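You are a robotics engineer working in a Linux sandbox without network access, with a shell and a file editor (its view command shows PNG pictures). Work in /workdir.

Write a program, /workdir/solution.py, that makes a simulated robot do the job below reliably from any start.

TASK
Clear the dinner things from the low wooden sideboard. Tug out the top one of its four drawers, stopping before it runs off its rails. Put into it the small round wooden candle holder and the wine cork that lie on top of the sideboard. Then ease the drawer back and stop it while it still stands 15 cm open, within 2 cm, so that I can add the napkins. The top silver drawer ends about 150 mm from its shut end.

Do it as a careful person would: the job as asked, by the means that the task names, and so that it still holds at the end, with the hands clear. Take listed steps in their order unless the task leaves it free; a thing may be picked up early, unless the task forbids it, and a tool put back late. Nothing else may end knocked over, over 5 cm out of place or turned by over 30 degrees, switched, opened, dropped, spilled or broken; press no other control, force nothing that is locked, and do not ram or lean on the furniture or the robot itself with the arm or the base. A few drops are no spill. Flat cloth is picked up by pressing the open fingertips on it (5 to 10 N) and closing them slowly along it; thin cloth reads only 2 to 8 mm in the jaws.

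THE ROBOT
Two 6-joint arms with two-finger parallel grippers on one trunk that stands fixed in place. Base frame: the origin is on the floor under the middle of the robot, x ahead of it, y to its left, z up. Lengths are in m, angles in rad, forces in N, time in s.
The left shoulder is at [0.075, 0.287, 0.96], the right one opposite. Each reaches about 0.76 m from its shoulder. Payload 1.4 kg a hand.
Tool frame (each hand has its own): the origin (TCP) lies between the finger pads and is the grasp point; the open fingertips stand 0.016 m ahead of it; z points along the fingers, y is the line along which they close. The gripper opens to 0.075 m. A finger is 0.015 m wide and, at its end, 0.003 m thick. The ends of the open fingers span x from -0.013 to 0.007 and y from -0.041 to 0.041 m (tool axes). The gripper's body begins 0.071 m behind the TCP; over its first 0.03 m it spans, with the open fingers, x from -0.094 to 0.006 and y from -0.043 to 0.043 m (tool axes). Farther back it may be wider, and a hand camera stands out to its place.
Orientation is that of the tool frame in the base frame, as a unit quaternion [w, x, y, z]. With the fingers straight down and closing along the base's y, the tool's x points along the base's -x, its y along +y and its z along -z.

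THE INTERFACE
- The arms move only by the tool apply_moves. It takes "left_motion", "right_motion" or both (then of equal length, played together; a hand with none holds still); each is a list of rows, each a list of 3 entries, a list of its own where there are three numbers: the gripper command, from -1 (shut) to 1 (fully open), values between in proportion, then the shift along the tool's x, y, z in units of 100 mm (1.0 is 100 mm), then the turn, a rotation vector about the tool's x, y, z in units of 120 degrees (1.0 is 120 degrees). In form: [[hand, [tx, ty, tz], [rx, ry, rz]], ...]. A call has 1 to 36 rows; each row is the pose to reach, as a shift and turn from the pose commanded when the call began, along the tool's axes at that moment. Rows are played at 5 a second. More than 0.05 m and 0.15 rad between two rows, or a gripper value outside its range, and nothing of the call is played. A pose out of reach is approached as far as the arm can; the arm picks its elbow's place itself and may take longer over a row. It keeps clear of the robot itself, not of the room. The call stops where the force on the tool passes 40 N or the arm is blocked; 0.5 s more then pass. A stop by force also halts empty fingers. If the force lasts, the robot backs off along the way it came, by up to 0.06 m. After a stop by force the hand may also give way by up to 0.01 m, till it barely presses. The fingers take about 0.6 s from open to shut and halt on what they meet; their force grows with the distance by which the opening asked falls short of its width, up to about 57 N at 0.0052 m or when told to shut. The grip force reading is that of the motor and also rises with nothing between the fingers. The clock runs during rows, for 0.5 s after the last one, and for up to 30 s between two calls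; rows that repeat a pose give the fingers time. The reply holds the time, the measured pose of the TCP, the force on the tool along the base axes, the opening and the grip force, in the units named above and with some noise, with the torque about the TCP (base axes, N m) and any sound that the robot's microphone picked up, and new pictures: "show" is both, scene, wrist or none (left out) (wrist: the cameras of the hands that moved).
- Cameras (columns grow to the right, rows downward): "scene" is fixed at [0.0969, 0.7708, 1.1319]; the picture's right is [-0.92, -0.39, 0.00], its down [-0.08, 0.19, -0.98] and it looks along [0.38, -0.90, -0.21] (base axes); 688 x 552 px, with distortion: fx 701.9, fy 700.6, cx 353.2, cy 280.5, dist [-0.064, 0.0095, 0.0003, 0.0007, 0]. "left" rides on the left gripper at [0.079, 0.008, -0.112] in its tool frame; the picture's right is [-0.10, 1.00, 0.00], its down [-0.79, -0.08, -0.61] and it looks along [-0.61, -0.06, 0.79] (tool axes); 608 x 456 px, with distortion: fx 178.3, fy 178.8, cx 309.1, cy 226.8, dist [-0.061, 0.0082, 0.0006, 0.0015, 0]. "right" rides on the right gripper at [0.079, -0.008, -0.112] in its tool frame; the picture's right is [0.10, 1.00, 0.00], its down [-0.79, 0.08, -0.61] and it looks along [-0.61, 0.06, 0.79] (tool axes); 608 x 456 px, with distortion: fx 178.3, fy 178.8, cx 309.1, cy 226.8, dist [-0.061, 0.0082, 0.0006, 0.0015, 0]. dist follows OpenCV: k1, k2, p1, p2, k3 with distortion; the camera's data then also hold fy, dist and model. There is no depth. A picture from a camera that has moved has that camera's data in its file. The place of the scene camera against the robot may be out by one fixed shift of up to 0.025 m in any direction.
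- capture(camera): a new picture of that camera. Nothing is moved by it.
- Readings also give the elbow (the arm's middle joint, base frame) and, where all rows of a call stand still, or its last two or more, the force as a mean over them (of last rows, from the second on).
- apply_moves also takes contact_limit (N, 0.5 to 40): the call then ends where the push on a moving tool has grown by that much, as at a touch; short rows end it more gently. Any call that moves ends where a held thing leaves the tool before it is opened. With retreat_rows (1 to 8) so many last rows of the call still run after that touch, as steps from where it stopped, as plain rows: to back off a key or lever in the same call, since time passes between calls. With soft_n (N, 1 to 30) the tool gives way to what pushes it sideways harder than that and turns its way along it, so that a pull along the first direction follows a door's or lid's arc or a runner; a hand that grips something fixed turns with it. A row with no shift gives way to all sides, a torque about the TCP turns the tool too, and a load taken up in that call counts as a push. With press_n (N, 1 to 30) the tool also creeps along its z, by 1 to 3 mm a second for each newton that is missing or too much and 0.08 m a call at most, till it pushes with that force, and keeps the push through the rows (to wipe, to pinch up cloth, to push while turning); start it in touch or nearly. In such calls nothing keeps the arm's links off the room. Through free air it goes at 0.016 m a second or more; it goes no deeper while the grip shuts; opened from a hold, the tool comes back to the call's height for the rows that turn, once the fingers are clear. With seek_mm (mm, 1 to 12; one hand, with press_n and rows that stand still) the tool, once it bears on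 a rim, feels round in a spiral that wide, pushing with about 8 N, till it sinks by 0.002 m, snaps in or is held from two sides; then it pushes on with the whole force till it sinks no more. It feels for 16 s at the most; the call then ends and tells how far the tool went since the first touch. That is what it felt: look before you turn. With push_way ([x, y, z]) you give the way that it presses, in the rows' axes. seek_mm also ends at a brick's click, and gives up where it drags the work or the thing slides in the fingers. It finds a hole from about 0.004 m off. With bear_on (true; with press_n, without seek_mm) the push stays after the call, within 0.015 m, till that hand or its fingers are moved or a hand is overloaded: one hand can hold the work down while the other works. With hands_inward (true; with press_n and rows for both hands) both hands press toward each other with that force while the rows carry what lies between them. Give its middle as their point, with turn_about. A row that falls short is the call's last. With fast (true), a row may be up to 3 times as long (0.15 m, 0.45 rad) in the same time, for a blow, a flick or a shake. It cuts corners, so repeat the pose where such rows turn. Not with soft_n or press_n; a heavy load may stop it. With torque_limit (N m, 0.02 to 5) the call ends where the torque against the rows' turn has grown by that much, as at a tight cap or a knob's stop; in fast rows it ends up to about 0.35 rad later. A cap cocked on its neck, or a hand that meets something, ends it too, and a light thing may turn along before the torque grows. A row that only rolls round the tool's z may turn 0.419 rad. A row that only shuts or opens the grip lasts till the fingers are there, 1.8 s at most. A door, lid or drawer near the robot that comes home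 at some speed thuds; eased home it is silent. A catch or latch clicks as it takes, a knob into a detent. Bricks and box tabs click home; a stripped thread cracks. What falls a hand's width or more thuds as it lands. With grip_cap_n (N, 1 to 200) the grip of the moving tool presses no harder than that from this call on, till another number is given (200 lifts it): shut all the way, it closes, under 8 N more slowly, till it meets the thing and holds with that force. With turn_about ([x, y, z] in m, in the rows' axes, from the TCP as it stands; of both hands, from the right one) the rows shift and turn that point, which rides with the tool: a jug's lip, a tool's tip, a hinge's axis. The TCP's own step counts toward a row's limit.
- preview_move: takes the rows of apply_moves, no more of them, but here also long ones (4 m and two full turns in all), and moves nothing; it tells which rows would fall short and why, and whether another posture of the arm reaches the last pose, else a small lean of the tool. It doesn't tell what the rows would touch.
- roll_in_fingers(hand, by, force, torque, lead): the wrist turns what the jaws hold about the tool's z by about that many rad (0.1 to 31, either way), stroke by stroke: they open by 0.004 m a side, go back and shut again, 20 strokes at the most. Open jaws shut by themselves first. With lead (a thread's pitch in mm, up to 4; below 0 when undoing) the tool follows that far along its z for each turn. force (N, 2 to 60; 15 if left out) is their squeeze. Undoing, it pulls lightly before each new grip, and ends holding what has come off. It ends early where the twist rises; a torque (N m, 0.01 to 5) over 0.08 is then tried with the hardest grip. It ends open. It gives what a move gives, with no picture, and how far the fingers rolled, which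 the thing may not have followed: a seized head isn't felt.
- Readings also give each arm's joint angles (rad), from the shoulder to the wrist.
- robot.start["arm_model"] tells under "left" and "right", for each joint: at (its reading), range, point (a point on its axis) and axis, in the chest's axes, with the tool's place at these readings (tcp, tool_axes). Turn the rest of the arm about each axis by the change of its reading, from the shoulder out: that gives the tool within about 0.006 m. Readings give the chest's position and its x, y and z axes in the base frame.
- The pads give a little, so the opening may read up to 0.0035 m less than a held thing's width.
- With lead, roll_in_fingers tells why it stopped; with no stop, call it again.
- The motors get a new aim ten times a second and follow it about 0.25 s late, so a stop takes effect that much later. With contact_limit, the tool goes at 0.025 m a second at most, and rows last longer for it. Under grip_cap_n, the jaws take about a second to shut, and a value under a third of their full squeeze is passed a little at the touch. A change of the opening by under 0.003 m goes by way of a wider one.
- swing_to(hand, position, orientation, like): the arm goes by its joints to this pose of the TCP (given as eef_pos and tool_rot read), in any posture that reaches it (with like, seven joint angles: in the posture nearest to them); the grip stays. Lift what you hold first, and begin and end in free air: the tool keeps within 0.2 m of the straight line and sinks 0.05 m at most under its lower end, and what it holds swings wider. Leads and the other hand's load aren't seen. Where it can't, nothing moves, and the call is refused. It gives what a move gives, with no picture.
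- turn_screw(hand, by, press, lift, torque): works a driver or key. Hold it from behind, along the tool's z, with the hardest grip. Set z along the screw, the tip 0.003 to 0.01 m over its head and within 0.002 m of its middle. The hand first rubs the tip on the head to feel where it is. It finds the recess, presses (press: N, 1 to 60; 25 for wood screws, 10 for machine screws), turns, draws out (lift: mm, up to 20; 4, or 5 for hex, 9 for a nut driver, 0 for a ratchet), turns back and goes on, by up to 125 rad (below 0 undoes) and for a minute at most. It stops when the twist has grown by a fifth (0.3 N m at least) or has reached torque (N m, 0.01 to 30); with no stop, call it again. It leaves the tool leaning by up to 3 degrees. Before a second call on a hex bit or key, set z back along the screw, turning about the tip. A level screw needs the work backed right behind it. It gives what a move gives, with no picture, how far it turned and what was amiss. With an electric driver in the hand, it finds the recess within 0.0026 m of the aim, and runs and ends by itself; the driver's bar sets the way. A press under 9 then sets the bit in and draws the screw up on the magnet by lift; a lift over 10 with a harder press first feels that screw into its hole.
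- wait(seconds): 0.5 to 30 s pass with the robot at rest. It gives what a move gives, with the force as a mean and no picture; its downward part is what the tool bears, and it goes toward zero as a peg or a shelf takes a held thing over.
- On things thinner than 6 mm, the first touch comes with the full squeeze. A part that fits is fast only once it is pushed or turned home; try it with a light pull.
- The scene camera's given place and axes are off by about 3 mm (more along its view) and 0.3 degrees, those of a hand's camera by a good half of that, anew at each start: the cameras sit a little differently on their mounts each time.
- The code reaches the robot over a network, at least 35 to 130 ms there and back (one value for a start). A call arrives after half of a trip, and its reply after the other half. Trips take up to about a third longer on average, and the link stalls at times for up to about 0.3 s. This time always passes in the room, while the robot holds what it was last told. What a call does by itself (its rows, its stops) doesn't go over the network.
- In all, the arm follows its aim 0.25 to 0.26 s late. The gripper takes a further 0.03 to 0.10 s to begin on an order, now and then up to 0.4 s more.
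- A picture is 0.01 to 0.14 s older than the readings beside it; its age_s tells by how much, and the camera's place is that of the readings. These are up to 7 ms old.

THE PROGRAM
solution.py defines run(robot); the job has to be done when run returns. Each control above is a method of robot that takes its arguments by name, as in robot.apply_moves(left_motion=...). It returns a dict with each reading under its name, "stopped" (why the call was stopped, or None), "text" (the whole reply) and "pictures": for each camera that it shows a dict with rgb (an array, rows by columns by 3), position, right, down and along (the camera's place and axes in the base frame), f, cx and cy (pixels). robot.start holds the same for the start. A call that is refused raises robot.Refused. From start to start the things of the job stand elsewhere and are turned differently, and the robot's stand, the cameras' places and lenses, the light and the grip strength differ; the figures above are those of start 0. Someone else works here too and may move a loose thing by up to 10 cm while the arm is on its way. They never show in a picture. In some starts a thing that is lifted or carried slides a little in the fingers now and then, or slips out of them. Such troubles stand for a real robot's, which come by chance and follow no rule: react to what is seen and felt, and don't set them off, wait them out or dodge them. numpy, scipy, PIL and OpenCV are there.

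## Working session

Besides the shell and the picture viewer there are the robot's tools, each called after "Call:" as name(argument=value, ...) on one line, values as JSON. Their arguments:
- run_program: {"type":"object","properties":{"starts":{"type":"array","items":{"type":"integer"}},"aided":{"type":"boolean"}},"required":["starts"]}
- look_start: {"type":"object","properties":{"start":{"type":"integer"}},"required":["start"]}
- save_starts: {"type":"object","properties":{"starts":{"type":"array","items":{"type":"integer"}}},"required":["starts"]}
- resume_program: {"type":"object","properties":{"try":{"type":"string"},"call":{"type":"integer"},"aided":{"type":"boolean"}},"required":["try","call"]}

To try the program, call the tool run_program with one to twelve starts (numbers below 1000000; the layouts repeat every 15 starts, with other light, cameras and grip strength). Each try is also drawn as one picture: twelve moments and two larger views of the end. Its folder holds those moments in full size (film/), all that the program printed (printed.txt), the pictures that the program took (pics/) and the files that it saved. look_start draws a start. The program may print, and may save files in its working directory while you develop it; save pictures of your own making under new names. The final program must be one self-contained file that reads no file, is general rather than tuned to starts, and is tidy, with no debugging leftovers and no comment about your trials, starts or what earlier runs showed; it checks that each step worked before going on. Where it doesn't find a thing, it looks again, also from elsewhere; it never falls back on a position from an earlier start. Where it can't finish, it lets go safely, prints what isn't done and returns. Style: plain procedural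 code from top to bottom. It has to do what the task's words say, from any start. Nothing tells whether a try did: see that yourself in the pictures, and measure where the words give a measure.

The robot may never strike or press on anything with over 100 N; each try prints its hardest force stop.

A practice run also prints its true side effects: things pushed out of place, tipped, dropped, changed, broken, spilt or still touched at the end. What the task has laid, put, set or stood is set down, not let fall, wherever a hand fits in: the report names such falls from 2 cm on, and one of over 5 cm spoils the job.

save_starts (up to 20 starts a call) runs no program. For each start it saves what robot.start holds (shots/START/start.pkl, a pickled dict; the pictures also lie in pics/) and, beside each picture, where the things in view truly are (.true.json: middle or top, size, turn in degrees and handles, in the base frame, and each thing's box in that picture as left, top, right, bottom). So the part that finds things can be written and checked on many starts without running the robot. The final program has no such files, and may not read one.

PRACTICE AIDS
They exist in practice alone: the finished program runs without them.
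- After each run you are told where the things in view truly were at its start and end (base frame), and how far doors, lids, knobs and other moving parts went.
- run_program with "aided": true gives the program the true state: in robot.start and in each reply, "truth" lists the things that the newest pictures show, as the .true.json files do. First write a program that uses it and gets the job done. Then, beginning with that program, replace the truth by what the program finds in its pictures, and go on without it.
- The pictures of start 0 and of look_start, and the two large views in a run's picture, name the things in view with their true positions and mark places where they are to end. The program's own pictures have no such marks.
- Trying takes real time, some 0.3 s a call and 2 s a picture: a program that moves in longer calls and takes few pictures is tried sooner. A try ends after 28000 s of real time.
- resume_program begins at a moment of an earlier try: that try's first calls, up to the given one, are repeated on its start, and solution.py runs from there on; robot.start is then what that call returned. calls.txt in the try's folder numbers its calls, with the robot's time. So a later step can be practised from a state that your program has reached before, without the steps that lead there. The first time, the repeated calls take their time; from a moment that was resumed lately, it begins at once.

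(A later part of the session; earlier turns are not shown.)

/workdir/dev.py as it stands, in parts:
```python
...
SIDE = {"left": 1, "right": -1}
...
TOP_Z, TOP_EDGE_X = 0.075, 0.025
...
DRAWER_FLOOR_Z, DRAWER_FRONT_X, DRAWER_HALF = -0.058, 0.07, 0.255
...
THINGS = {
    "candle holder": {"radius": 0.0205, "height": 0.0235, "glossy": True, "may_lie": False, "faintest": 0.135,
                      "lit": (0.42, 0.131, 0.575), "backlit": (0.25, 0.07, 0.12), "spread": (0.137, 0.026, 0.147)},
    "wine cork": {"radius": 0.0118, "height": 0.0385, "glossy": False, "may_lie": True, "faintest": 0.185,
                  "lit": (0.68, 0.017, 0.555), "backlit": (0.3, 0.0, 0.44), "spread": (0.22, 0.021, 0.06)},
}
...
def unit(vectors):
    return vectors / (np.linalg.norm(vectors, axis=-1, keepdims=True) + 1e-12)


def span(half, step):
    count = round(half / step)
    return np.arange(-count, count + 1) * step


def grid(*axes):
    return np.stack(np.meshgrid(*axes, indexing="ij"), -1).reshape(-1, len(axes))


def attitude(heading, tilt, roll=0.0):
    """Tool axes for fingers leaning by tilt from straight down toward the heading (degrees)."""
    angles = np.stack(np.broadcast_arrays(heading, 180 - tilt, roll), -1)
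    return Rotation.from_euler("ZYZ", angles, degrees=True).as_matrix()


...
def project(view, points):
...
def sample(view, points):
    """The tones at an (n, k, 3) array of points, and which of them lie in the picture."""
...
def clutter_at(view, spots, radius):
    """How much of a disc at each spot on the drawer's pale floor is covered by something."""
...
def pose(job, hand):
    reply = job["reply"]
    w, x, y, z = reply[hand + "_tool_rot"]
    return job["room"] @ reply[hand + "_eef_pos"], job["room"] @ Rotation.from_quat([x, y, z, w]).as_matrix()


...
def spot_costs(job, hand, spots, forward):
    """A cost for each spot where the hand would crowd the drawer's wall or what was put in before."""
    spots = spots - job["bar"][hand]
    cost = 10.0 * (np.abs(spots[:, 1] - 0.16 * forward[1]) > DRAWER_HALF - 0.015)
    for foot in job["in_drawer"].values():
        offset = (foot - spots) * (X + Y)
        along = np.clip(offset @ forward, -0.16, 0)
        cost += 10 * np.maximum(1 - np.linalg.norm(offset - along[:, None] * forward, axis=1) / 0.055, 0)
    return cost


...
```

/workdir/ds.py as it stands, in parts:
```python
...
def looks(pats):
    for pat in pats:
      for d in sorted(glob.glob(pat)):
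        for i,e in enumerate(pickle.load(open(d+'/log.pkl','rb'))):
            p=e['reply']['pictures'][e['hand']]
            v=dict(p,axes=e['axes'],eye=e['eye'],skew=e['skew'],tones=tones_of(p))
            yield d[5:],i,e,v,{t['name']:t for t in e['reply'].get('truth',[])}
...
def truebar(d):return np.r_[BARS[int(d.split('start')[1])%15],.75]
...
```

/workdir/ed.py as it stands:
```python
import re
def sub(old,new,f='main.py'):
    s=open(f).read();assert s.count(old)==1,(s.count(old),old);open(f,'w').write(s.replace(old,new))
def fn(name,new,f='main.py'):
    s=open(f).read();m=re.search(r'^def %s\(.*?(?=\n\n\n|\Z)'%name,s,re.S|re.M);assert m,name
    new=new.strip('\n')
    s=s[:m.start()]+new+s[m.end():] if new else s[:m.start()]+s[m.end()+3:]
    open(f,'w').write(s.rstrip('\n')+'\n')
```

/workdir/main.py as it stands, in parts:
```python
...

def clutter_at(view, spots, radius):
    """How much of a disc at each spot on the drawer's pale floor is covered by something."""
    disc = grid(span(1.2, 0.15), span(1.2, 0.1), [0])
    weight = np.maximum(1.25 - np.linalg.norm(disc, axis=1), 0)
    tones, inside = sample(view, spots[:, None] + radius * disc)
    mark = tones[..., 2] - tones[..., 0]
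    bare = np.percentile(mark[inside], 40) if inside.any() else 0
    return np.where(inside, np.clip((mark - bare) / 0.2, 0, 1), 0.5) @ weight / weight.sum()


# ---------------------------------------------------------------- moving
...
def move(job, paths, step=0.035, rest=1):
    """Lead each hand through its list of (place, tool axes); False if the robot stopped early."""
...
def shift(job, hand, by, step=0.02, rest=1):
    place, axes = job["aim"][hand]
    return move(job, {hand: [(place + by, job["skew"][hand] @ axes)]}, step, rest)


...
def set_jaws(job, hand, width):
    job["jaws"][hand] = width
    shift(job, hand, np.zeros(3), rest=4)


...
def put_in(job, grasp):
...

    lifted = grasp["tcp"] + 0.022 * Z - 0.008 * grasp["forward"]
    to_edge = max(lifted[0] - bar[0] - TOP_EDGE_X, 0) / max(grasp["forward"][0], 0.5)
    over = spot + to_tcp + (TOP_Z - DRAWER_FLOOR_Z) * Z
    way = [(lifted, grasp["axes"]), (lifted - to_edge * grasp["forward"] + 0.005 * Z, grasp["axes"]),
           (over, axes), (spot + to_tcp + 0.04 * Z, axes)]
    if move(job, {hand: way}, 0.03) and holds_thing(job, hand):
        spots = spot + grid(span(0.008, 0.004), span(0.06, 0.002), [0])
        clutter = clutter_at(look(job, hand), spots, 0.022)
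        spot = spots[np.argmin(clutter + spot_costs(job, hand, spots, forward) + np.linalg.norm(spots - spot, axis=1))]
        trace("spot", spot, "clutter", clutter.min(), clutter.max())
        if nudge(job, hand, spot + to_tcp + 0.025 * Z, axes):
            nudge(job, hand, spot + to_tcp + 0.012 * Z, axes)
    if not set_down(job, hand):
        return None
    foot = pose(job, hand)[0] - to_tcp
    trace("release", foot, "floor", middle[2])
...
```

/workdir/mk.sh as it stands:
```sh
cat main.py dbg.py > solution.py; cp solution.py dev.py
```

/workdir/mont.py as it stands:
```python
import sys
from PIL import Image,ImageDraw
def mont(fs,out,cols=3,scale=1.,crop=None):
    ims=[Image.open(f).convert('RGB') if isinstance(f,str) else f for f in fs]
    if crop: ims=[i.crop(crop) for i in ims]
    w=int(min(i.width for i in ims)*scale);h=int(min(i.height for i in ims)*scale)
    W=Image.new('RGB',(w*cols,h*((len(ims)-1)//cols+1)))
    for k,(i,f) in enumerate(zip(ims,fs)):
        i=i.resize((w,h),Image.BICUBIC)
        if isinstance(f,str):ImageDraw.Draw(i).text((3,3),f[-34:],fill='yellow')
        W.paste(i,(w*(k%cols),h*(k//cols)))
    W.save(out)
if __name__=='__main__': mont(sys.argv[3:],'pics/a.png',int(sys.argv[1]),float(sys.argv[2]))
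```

View /workdir/pics/a.png

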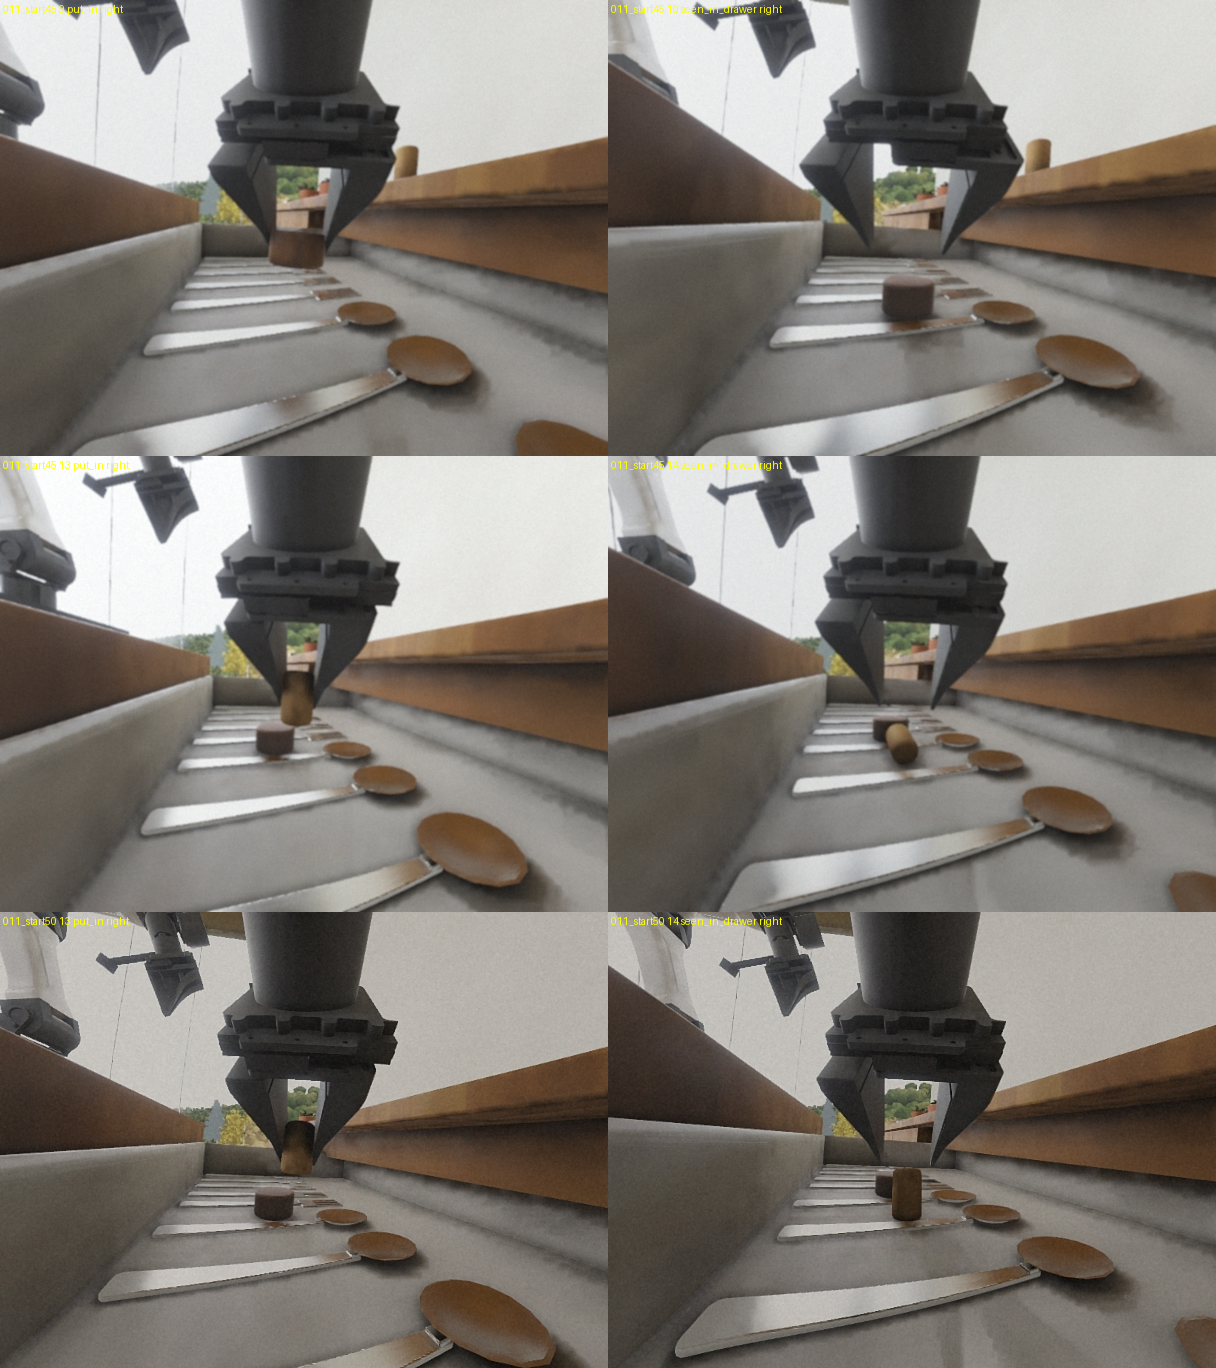

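```bash
cd /workdir && cat ds.py && cat > t20.py <<'EOF'
from ds import *
import dev
from PIL import Image,ImageDraw
from mont import mont
ims=[]
for d,i,e,v,T in looks(['runs/011*','runs/009*']):
    if e['tag']!='put_in':continue
    hand=e['hand'];bar=e['bar'][hand];tcp=e['room']@np.array(e['reply'][hand+'_eef_pos'])
    c=np.array([bar[0]+(DRAWER_FRONT_X-e['open']+TOP_EDGE_X)/2,tcp[1],bar[2]+DRAWER_FLOOR_Z])
    P=(c+grid(span(.08,.001),span(.1,.001),[0])).reshape(161,201,3)
    u,w=project(v,P);im=Image.fromarray(cv2.remap(v['rgb'],u,w,cv2.INTER_LINEAR))
    D=ImageDraw.Draw(im)
    for t in e['reply']['truth']:
        if t['name'] in('fork','spoon','knife','teaspoon','table knife') or 'spoon' in t['name'] or 'knife' in t['name']:
            y=(t['centre'][1]-c[1])*1000+100;D.line([y,0,y,15],fill='red')
    D.text((2,148),d[4:]+' '+hand,fill='yellow');ims.append(im)
mont(ims,'pics/a.png',7,1.0)
print([t for t in e['reply']['truth']][:4])
EOF
python t20.py
```

```text
from dev import *
import dev,pickle,glob
def looks(pats):
    for pat in pats:
      for d in sorted(glob.glob(pat)):
        for i,e in enumerate(pickle.load(open(d+'/log.pkl','rb'))):
            p=e['reply']['pictures'][e['hand']]
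            v=dict(p,axes=e['axes'],eye=e['eye'],skew=e['skew'],tones=tones_of(p))
            yield d[5:],i,e,v,{t['name']:t for t in e['reply'].get('truth',[])}
BARS={0:(.61,-.05),1:(.46,.05),2:(.61,0),3:(.56,-.05),4:(.61,-.05),5:(.61,-.05),6:(.61,0),7:(.61,0),8:(.61,.05),9:(.61,0),10:(.56,.05),11:(.46,.05),12:(.61,-.05),13:(.61,0),14:(.61,0)}
def truebar(d):return np.r_[BARS[int(d.split('start')[1])%15],.75]
def crop(v,c,th,axis=Z,n=110,txt=''):
    from PIL import Image,ImageDraw
    a=unit(c-v['eye']);s=unit(np.cross(Z,a));A=np.array([a,s,np.cross(a,s)])
    P=c+grid(np.linspace(.035,-.035,n),np.linspace(.035,-.035,n)).reshape(n,n,2)@A[[2,1]]
    u,w=project(v,P);g=cv2.remap(v['rgb'],u,w,cv2.INTER_CUBIC)
    e1=unit(np.cross(axis,A[0]));e2=np.cross(axis,e1)
    for t in np.linspace(0,6.28,25):
        for z in(-.5,.5):
            q=A@(c+th['radius']*(np.cos(t)*e1+np.sin(t)*e2)+z*th['height']*axis-v['eye']);q=q/q[0]*np.linalg.norm(c-v['eye'])
            cv2.circle(g,(int(n/2-q[1]/.07*n),int(n/2-q[2]/.07*n)),0,(0,0,255),-1)
    im=Image.fromarray(g);ImageDraw.Draw(im).text((2,1),txt,fill='lime');return im
[{'name': 'top silver drawer', 'centre': [0.638, 0.0, 0.707], 'handles': [[0.463, 0.0, 0.75]], 'moves': 'slides', 'axis': [-1.0, 0.0, 0.0], 'now': 0.1472, 'shut_open': [0.0, 0.31]}, {'name': 'candle holder', 'centre': [0.64, 0.039, 0.706], 'size': [0.042, 0.042, 0.025], 'yaw': -129.0, 'tilt': 5, 'foot_top_z': [0.691, 0.721]}, {'name': 'top silver drawer compartment', 'top': [0.696, 0.0, 0.692], 'size': [0.318, 0.506], 'yaw': 0.0}, {'name': 'wine cork', 'centre': [0.637, -0.129, 0.712], 'size': [0.024, 0.024, 0.04], 'yaw': -59.0, 'tilt': 0, 'foot_top_z': [0.692, 0.732]}]
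```

View /workdir/pics/a.png

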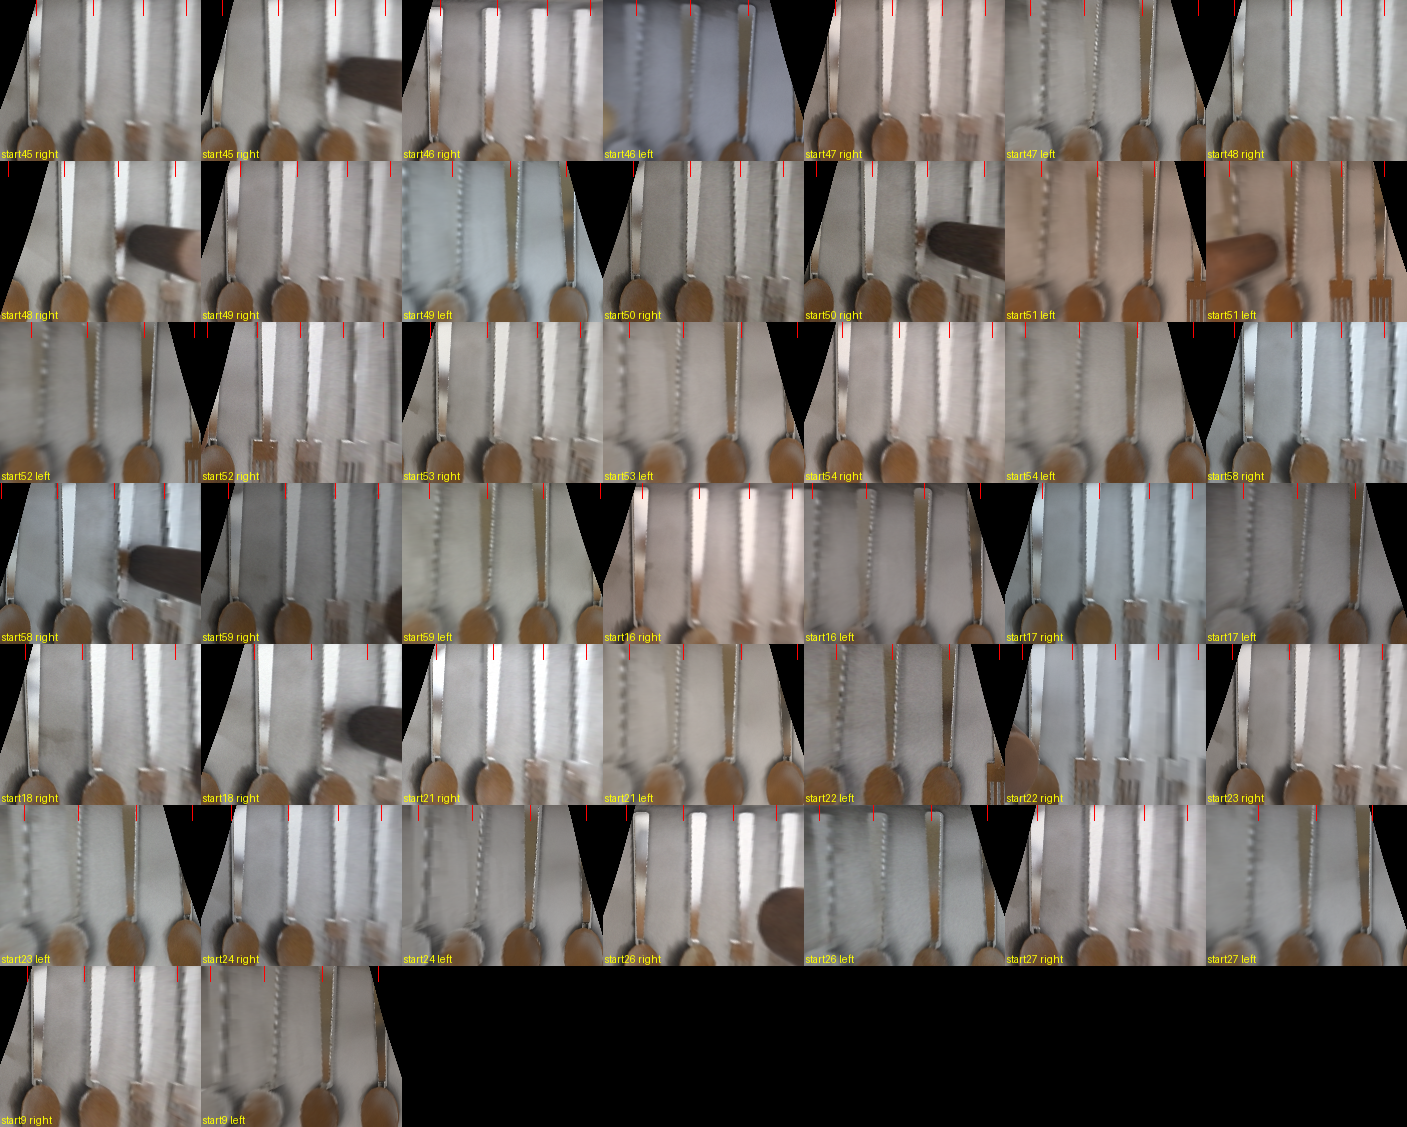

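```bash
cd /workdir && cat > t21.py <<'EOF'
from ds import *
import dev
def new(view, spots, radius,k=1,p=2):
    disc = grid(span(1.2, 0.15), span(1.2, 0.1), [0])
    weight = np.maximum(1.25 - np.linalg.norm(disc, axis=1), 0);weight/=weight.sum()
    tones, inside = sample(view, spots[:, None] + radius * disc)
    mark = tones[..., 2] - np.log(tones[..., 0])
    spread = (np.abs(mark - (mark @ weight)[:, None]) ** p @ weight)**(1/p)
    return np.tanh(spread/(.1*k)) + ~inside @ weight
F={'old':lambda v,s:clutter_at(v,s,.022)}
for r in(.02,.022,.025):
  for k in (1,2):
    for p in (1,2):F[r,k,p]=lambda v,s,r=r,k=k,p=p:new(v,s,r,k,p)
R={k:[] for k in F}
for d,i,e,v,T in looks(['runs/011*','runs/009*','runs/008*']):
    if e['tag']!='put_in':continue
    hand=e['hand'];bar=e['bar'][hand];tcp=e['room']@np.array(e['reply'][hand+'_eef_pos'])
    c=np.array([bar[0]+(DRAWER_FRONT_X-e['open']+TOP_EDGE_X)/2,tcp[1],bar[2]+DRAWER_FLOOR_Z])
    spots = c + grid(span(0.008, 0.004), span(0.06, 0.002), [0])
    ys=np.array([t['centre'][1] for t in e['reply']['truth'] if t['name'] in('fork','spoon')])
    job={'bar':e['bar'],'in_drawer':{n:np.array(T[n]['centre'])-bar for n in THINGS if n in T and T[n]['centre'][2]<.716}}
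    fw=unit(attitude(-68*SIDE[hand],50)[:,2]*(X+Y))
    for k,f in F.items():
        s=spots[np.argmin(f(v,spots)+spot_costs(job,hand,spots,fw)+np.linalg.norm(spots-c,axis=1))]
        R[k].append((np.abs(ys-s[1]).min()*1000,(s[1]-c[1])*1000*SIDE[hand]))
for k,r in R.items():
    r=np.array(r);print(k,np.sort(r[:,0])[:16].round(),np.median(r[:,0]).round(),np.percentile(r[:,1],[5,50,95]).round())
EOF
python t21.py
```

```text
old [ 2.  5.  7.  8.  9. 11. 11. 11. 11. 12. 12. 13. 13. 13. 14. 14.] 19.0 [-20.  -2.  22.]
(0.02, 1, 1) [0. 0. 1. 2. 2. 2. 4. 5. 5. 6. 6. 7. 8. 8. 8. 8.] 12.0 [50. 60. 60.]
(0.02, 1, 2) [0. 0. 1. 2. 2. 2. 4. 5. 5. 6. 6. 7. 8. 8. 8. 8.] 13.0 [50. 60. 60.]
(0.02, 2, 1) [0. 0. 1. 2. 2. 2. 4. 5. 5. 6. 6. 7. 8. 8. 8. 8.] 12.0 [50. 60. 60.]
(0.02, 2, 2) [0. 0. 1. 2. 2. 2. 4. 5. 5. 6. 6. 7. 8. 8. 8. 8.] 13.0 [50. 60. 60.]
(0.022, 1, 1) [0. 0. 1. 2. 2. 2. 4. 4. 4. 4. 5. 5. 6. 6. 7. 7.] 11.0 [50. 60. 60.]
(0.022, 1, 2) [0. 0. 1. 2. 2. 2. 4. 4. 4. 4. 5. 5. 6. 6. 7. 7.] 11.0 [50. 60. 60.]
(0.022, 2, 1) [0. 0. 1. 2. 2. 2. 4. 4. 4. 4. 5. 5. 6. 6. 7. 7.] 11.0 [50. 60. 60.]
(0.022, 2, 2) [0. 0. 1. 2. 2. 2. 4. 4. 4. 4. 5. 5. 6. 6. 7. 7.] 11.0 [50. 60. 60.]
(0.025, 1, 1) [0. 0. 0. 1. 1. 2. 2. 2. 2. 2. 3. 3. 4. 4. 5. 5.] 10.0 [45. 60. 60.]
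(0.025, 1, 2) [0. 0. 0. 1. 1. 2. 2. 2. 2. 2. 3. 3. 4. 4. 5. 5.] 10.0 [45. 60. 60.]
(0.025, 2, 1) [0. 0. 0. 1. 1. 2. 2. 2. 2. 2. 3. 3. 4. 4. 5. 5.] 10.0 [45. 60. 60.]
(0.025, 2, 2) [0. 0. 0. 1. 1. 2. 2. 2. 2. 2. 3. 3. 4. 4. 5. 5.] 10.0 [45. 60. 60.]/workdir/t21.py:7: RuntimeWarning: divide by zero encountered in log
  mark = tones[..., 2] - np.log(tones[..., 0])
/workdir/t21.py:8: RuntimeWarning: invalid value encountered in matmul
  spread = (np.abs(mark - (mark @ weight)[:, None]) ** p @ weight)**(1/p)
```

```bash
cd /workdir && sed -i 's/np.log(tones\[..., 0\])/np.log(tones[..., 0]+.05)/' t21.py && python t21.py
```

```text
old [ 2.  5.  7.  8.  9. 11. 11. 11. 11. 12. 12. 13. 13. 13. 14. 14.] 19.0 [-20.  -2.  22.]
(0.02, 1, 1) [ 7.  9.  9. 10. 11. 12. 15. 15. 15. 15. 16. 17. 17. 18. 18. 18.] 23.0 [-26.  16.  52.]
(0.02, 1, 2) [ 7.  9.  9. 10. 12. 13. 13. 15. 16. 16. 17. 17. 17. 17. 18. 18.] 22.0 [-42.  18.  52.]
(0.02, 2, 1) [ 7.  9.  9. 10. 11. 12. 13. 14. 15. 15. 15. 15. 16. 17. 17. 17.] 21.0 [-17.   8.  50.]
(0.02, 2, 2) [ 7.  9.  9. 10. 12. 13. 15. 16. 17. 17. 17. 17. 18. 18. 18. 18.] 23.0 [-23.  18.  52.]
(0.022, 1, 1) [ 7.  9.  9. 10. 12. 15. 15. 15. 15. 16. 16. 17. 17. 17. 17. 18.] 22.0 [-36.  14.  50.]
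(0.022, 1, 2) [ 7.  9.  9. 10. 10. 11. 12. 14. 15. 15. 16. 16. 16. 16. 17. 17.] 22.0 [-50.  14.  49.]
(0.022, 2, 1) [ 5.  9.  9.  9. 10. 12. 15. 15. 15. 15. 15. 16. 17. 17. 17. 17.] 22.0 [-27.  10.  50.]
(0.022, 2, 2) [ 7.  9.  9. 10. 11. 12. 14. 14. 15. 15. 15. 16. 16. 16. 17. 17.] 21.0 [-44.  14.  49.]
(0.025, 1, 1) [ 5.  9.  9. 10. 10. 11. 11. 12. 13. 13. 15. 15. 16. 16. 17. 17.] 21.0 [-53.  14.  47.]
(0.025, 1, 2) [ 1.  7.  9.  9.  9. 10. 11. 12. 12. 13. 13. 14. 14. 15. 15. 16.] 20.0 [-53.  14.  48.]
(0.025, 2, 1) [ 5.  7.  9.  9.  9. 10. 10. 11. 12. 13. 13. 15. 15. 16. 16. 16.] 21.0 [-45.   8.  47.]
(0.025, 2, 2) [ 1.  7.  9.  9.  9. 10. 11. 11. 12. 12. 13. 13. 13. 14. 14. 15.] 20.0 [-53.  12.  48.]
```

```bash
cd /workdir && cat > e11.py <<'EOF'
from ed import *
fn('clutter_at','''
def clutter_at(view, spots, radius):
    """From 0 to 1: how uneven the drawer's plain floor looks within this radius of each spot."""
    disc = grid(span(1, 0.125), span(1, 0.08), [0])
    weight = np.maximum(1 - np.linalg.norm(disc, axis=1), 0)
    weight /= weight.sum()
    tones, inside = sample(view, spots[:, None] + radius * disc)
    mark = tones[..., 2] - np.log(tones[..., 0] + 0.05)
    return np.tanh((np.abs(mark - (mark @ weight)[:, None]) / 0.12 + ~inside) @ weight)
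''')
sub('spots, 0.022)','spots, 0.025)')
EOF
python e11.py; sh mk.sh; cat > t21.py <<'EOF'
from ds import *
for d,i,e,v,T in looks(['runs/011*','runs/009*','runs/008*']):
    if e['tag']!='put_in':continue
    hand=e['hand'];bar=e['bar'][hand];tcp=e['room']@np.array(e['reply'][hand+'_eef_pos'])
    c=np.array([bar[0]+(DRAWER_FRONT_X-e['open']+TOP_EDGE_X)/2,tcp[1],bar[2]+DRAWER_FLOOR_Z])
    spots = c + grid(span(0.008, 0.004), span(0.06, 0.002), [0])
    ys=np.array([t['centre'][1] for t in e['reply']['truth'] if t['name'] in('fork','spoon')])
    job={'bar':e['bar'],'in_drawer':{n:np.array(T[n]['centre'])-bar for n in THINGS if n in T and T[n]['centre'][2]<.716}}
    fw=unit(attitude(-68*SIDE[hand],50)[:,2]*(X+Y))
    cl=clutter_at(v,spots,.025)
    j=np.argmin(cl+spot_costs(job,hand,spots,fw)+np.linalg.norm(spots-c,axis=1));s=spots[j]
    if np.abs(ys-s[1]).min()<.016:print(d,i,hand,list(job['in_drawer']),(s-c)[1].round(3),cl[j].round(2),np.sort(ys-s[1])[np.abs(np.sort(ys-s[1]))<.06],bar-truebar(d))
EOF
python t21.py
```

```text
011_start49 9 right [] 0.006 0.23 [-0.009  0.041] [-0.003 -0.005 -0.   ]
011_start52 13 right ['candle holder'] 0.028 0.38 [-0.028  0.015  0.055] [-0.003  0.006  0.006]
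011_start58 11 right [] -0.03 0.17 [-0.042  0.015] [-0.     0.005  0.011]
009_start18 9 right [] 0.022 0.22 [-0.039  0.011  0.054] [ 0.001  0.008 -0.001]
009_start22 13 right ['candle holder'] 0.002 0.31 [-0.034  0.009  0.052] [-0.001  0.011  0.006]
008_start11 9 right [] -0.036 0.19 [-0.05   0.007  0.057] [-0.003  0.018  0.02 ]
008_start14 15 right ['wine cork'] -0.018 0.29 [-0.033  0.01   0.053] [-0.002  0.006  0.004]
008_start2 9 right [] 0.006 0.19 [-0.015  0.035] [-0.004 -0.003 -0.001]
008_start4 13 left ['candle holder'] 0.01 0.82 [-0.031  0.012  0.055] [-0.001  0.008 -0.004]
008_start7 13 right ['candle holder'] -0.028 0.29 [-0.015  0.039] [-0.003  0.002  0.01 ]
```

```bash
cd /workdir && cat > x2.py <<'EOF'


_put_in = put_in
def put_in(job, grasp):
    hand, name = grasp["hand"], grasp["name"]
    done = job.setdefault("tested", [])
    if name in done:
        return _put_in(job, grasp)
    done.append(name)
    rng = np.random.default_rng(int(job["reply"]["t"] * 100))
    if name == "wine cork":
        axes = Rotation.from_rotvec(0.5 * rng.choice([-1, 1]) * grasp["forward"] + rng.uniform(0, .4) * np.cross(Z, grasp["forward"])).as_matrix() @ grasp["axes"]
        move(job, {hand: [(grasp["tcp"] + 0.025 * Z - 0.01 * grasp["forward"], axes)]})
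    else:
        bar = job["bar"][hand]
        axes = attitude(-68 * SIDE[hand], 50)
        move(job, {hand: [(grasp["tcp"] + 0.025 * Z, grasp["axes"]), (bar + [-0.08, 0.06 * SIDE[hand], 0.11], axes)]})
    set_jaws(job, hand, 0.06)
    set_jaws(job, hand, 0.06)
    shift(job, hand, 0.03 * Z)
    set_jaws(job, hand, 0)
    return _put_in(job, dict(grasp, tcp=grasp["tcp"] + 0.02 * Z, foot=grasp["foot"] + 0.02 * Z))
EOF
cat main.py dbg.py x2.py > solution.py
```

```text
(no output)
```

Call:
run_program(starts=[61,62,63,66,67,72], aided=true)

```text
start 61: the program ran to its end; ended at 186 s after 106 calls; force stops 0; side effects: candle holder was dropped, not set down; candle holder was let fall 14 cm into its place; picture: runs/012_start61/film.png
truly, at the start (base frame, m): top silver drawer middle [0.636, 0.05, 0.707], slid to 0.0 (shut 0.0, open 0.31); candle holder middle [0.688, -0.157, 0.838], turned -118.0 degrees; wine cork middle [0.631, 0.059, 0.845], turned 28.0 degrees
truly, at the end (base frame, m): top silver drawer middle [0.487, 0.05, 0.707], slid to 0.1485 (shut 0.0, open 0.31); candle holder middle [0.447, -0.028, 0.706], turned -64.0 degrees; top silver drawer compartment top [0.544, 0.05, 0.692], turned 0.0 degrees; wine cork middle [0.46, 0.044, 0.704], turned 24.0 degrees; fork middle [0.485, 0.244, 0.693], turned 0.0 degrees; fork middle [0.485, 0.287, 0.693], turned -2.0 degrees; fork middle [0.485, 0.204, 0.693], turned -1.0 degrees; fork middle [0.485, 0.161, 0.693], turned -1.0 degrees; spoon middle [0.485, -0.157, 0.695], turned -1.0 degrees; fork middle [0.485, 0.118, 0.693], turned 0.0 degrees; spoon middle [0.485, -0.103, 0.695], turned -2.0 degrees; spoon middle [0.485, 0.069, 0.695], turned -2.0 degrees
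truly, parts that move: top silver drawer slides from 0 (shut) to 310 (open) mm: 0 at the start, 0 to 215.3 on the way, 148.5 at the end; third silver drawer slides from 0 (shut) to 310 (open) mm: 0 at the start, 0 to 0 on the way, 0 at the end; second silver drawer slides from 0 (shut) to 310 (open) mm: 0 at the start, 0 to 0 on the way, 0 at the end
The top drawer stands 145 mm open.
The candle holder is in the drawer.
The wine cork is in the drawer.

start 62: the program ran to its end; ended at 327 s after 210 calls; force stops 0; side effects: candle holder was dropped, not set down; candle holder was let fall 13 cm into its place; picture: runs/012_start62/film.png
truly, at the start (base frame, m): top silver drawer middle [0.786, 0.0, 0.707], slid to 0.0 (shut 0.0, open 0.31); candle holder middle [0.668, -0.071, 0.838], turned 23.0 degrees; wine cork middle [0.753, 0.069, 0.845], turned 88.0 degrees
truly, at the end (base frame, m): top silver drawer middle [0.636, 0.0, 0.707], slid to 0.15 (shut 0.0, open 0.31); candle holder middle [0.627, -0.069, 0.705], turned 59.0 degrees; top silver drawer compartment top [0.693, 0.0, 0.692], turned 0.0 degrees; wine cork middle [0.624, 0.007, 0.706], turned 25.0 degrees
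truly, parts that move: top silver drawer slides from 0 (shut) to 310 (open) mm: 0 at the start, 0 to 257.2 on the way, 150 at the end; third silver drawer slides from 0 (shut) to 310 (open) mm: 0 at the start, 0 to 0 on the way, 0 at the end; second silver drawer slides from 0 (shut) to 310 (open) mm: 0 at the start, 0 to 0 on the way, 0 at the end; monday lid turns from 0 (shut) to 120 (open) degrees: -0 at the start, -0 to -0 on the way, -0 at the end; tuesday lid turns from 0 (shut) to 120 (open) degrees: -0 at the start, -0 to -0 on the way, -0 at the end
The top drawer stands 147 mm open.
Not done: the candle holder was not seen in the drawer.
The wine cork is in the drawer.

start 63: the program ran to its end; ended at 178 s after 99 calls; force stops 0; side effects: candle holder was dropped, not set down; candle holder was let fall 15 cm into its place; picture: runs/012_start63/film.png
truly, at the start (base frame, m): top silver drawer middle [0.736, -0.05, 0.707], slid to 0.0 (shut 0.0, open 0.31); candle holder middle [0.723, -0.162, 0.838], turned 93.0 degrees; wine cork middle [0.72, -0.047, 0.845], turned -117.0 degrees
truly, at the end (base frame, m): top silver drawer middle [0.591, -0.05, 0.707], slid to 0.1447 (shut 0.0, open 0.31); candle holder middle [0.585, -0.115, 0.705], turned 148.0 degrees; top silver drawer compartment top [0.648, -0.05, 0.692], turned 0.0 degrees; wine cork middle [0.585, -0.062, 0.712], turned -163.0 degrees
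truly, parts that move: top silver drawer slides from 0 (shut) to 310 (open) mm: 0 at the start, 0 to 255.4 on the way, 144.7 at the end; third silver drawer slides from 0 (shut) to 310 (open) mm: 0 at the start, 0 to 0 on the way, 0 at the end; second silver drawer slides from 0 (shut) to 310 (open) mm: 0 at the start, 0 to 0 on the way, 0 at the end
The top drawer stands 143 mm open.
The candle holder is in the drawer.
The wine cork is in the drawer.

start 66: the program ran to its end; ended at 224 s after 130 calls; force stops 0; side effects: candle holder was dropped, not set down; candle holder was let fall 12 cm into its place; picture: runs/012_start66/film.png
truly, at the start (base frame, m): top silver drawer middle [0.786, 0.0, 0.707], slid to 0.0 (shut 0.0, open 0.31); candle holder middle [0.721, 0.013, 0.838], turned 35.0 degrees; wine cork middle [0.71, 0.14, 0.845], turned -160.0 degrees
truly, at the end (base frame, m): top silver drawer middle [0.639, 0.0, 0.707], slid to 0.1463 (shut 0.0, open 0.31); candle holder middle [0.631, 0.22, 0.706], turned -56.0 degrees; top silver drawer compartment top [0.697, 0.0, 0.692], turned 0.0 degrees; wine cork middle [0.639, -0.013, 0.712], turned 142.0 degrees
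truly, parts that move: top silver drawer slides from 0 (shut) to 310 (open) mm: 0 at the start, 0 to 258.8 on the way, 146.3 at the end; third silver drawer slides from 0 (shut) to 310 (open) mm: 0 at the start, 0 to 0 on the way, 0 at the end; second silver drawer slides from 0 (shut) to 310 (open) mm: 0 at the start, 0 to 0 on the way, 0 at the end
The top drawer stands 144 mm open.
Not done: the candle holder was not seen in the drawer.
The wine cork is in the drawer.

start 67: the program ran to its end; ended at 169 s after 97 calls; force stops 0; side effects: candle holder was dropped, not set down; candle holder was let fall 14 cm into its place; picture: runs/012_start67/film.png
truly, at the start (base frame, m): top silver drawer middle [0.786, 0.0, 0.707], slid to 0.0 (shut 0.0, open 0.31); candle holder middle [0.673, 0.019, 0.838], turned 73.0 degrees; wine cork middle [0.748, -0.041, 0.845], turned -26.0 degrees
truly, at the end (base frame, m): top silver drawer middle [0.637, 0.0, 0.707], slid to 0.1482 (shut 0.0, open 0.31); candle holder middle [0.635, 0.054, 0.707], turned 30.0 degrees; top silver drawer compartment top [0.695, 0.0, 0.692], turned 0.0 degrees; wine cork middle [0.648, -0.116, 0.704], turned -66.0 degrees
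truly, parts that move: top silver drawer slides from 0 (shut) to 310 (open) mm: 0 at the start, 0 to 258.8 on the way, 148.2 at the end; third silver drawer slides from 0 (shut) to 310 (open) mm: 0 at the start, 0 to 0 on the way, 0 at the end; second silver drawer slides from 0 (shut) to 310 (open) mm: 0 at the start, 0 to 0 on the way, 0 at the end
The top drawer stands 147 mm open.
The candle holder is in the drawer.
The wine cork is in the drawer.

start 72: the program ran to its end; ended at 214 s after 114 calls; force stops 0; side effects: candle holder was dropped, not set down; candle holder was let fall 14 cm into its place; picture: runs/012_start72/film.png
truly, at the start (base frame, m): top silver drawer middle [0.786, -0.05, 0.707], slid to 0.0 (shut 0.0, open 0.31); candle holder middle [0.718, -0.074, 0.838], turned 107.0 degrees; wine cork middle [0.754, 0.013, 0.845], turned 108.0 degrees
truly, at the end (base frame, m): top silver drawer middle [0.637, -0.05, 0.707], slid to 0.1481 (shut 0.0, open 0.31); candle holder middle [0.633, -0.116, 0.704], turned -170.0 degrees; top silver drawer compartment top [0.695, -0.05, 0.692], turned 0.0 degrees; wine cork middle [0.76, 0.015, 0.837], turned 138.0 degrees
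truly, parts that move: top silver drawer slides from 0 (shut) to 310 (open) mm: 0 at the start, 0 to 253.9 on the way, 148.1 at the end; third silver drawer slides from 0 (shut) to 310 (open) mm: 0 at the start, 0 to 0 on the way, 0 at the end; second silver drawer slides from 0 (shut) to 310 (open) mm: 0 at the start, 0 to 0 on the way, 0 at the end; monday lid turns from 0 (shut) to 120 (open) degrees: -0 at the start, -0 to -0 on the way, -0 at the end; tuesday lid turns from 0 (shut) to 120 (open) degrees: -0 at the start, -0 to -0 on the way, -0 at the end
The top drawer stands 144 mm open.
The candle holder is in the drawer.
Not done: the wine cork is still on the sideboard.
```

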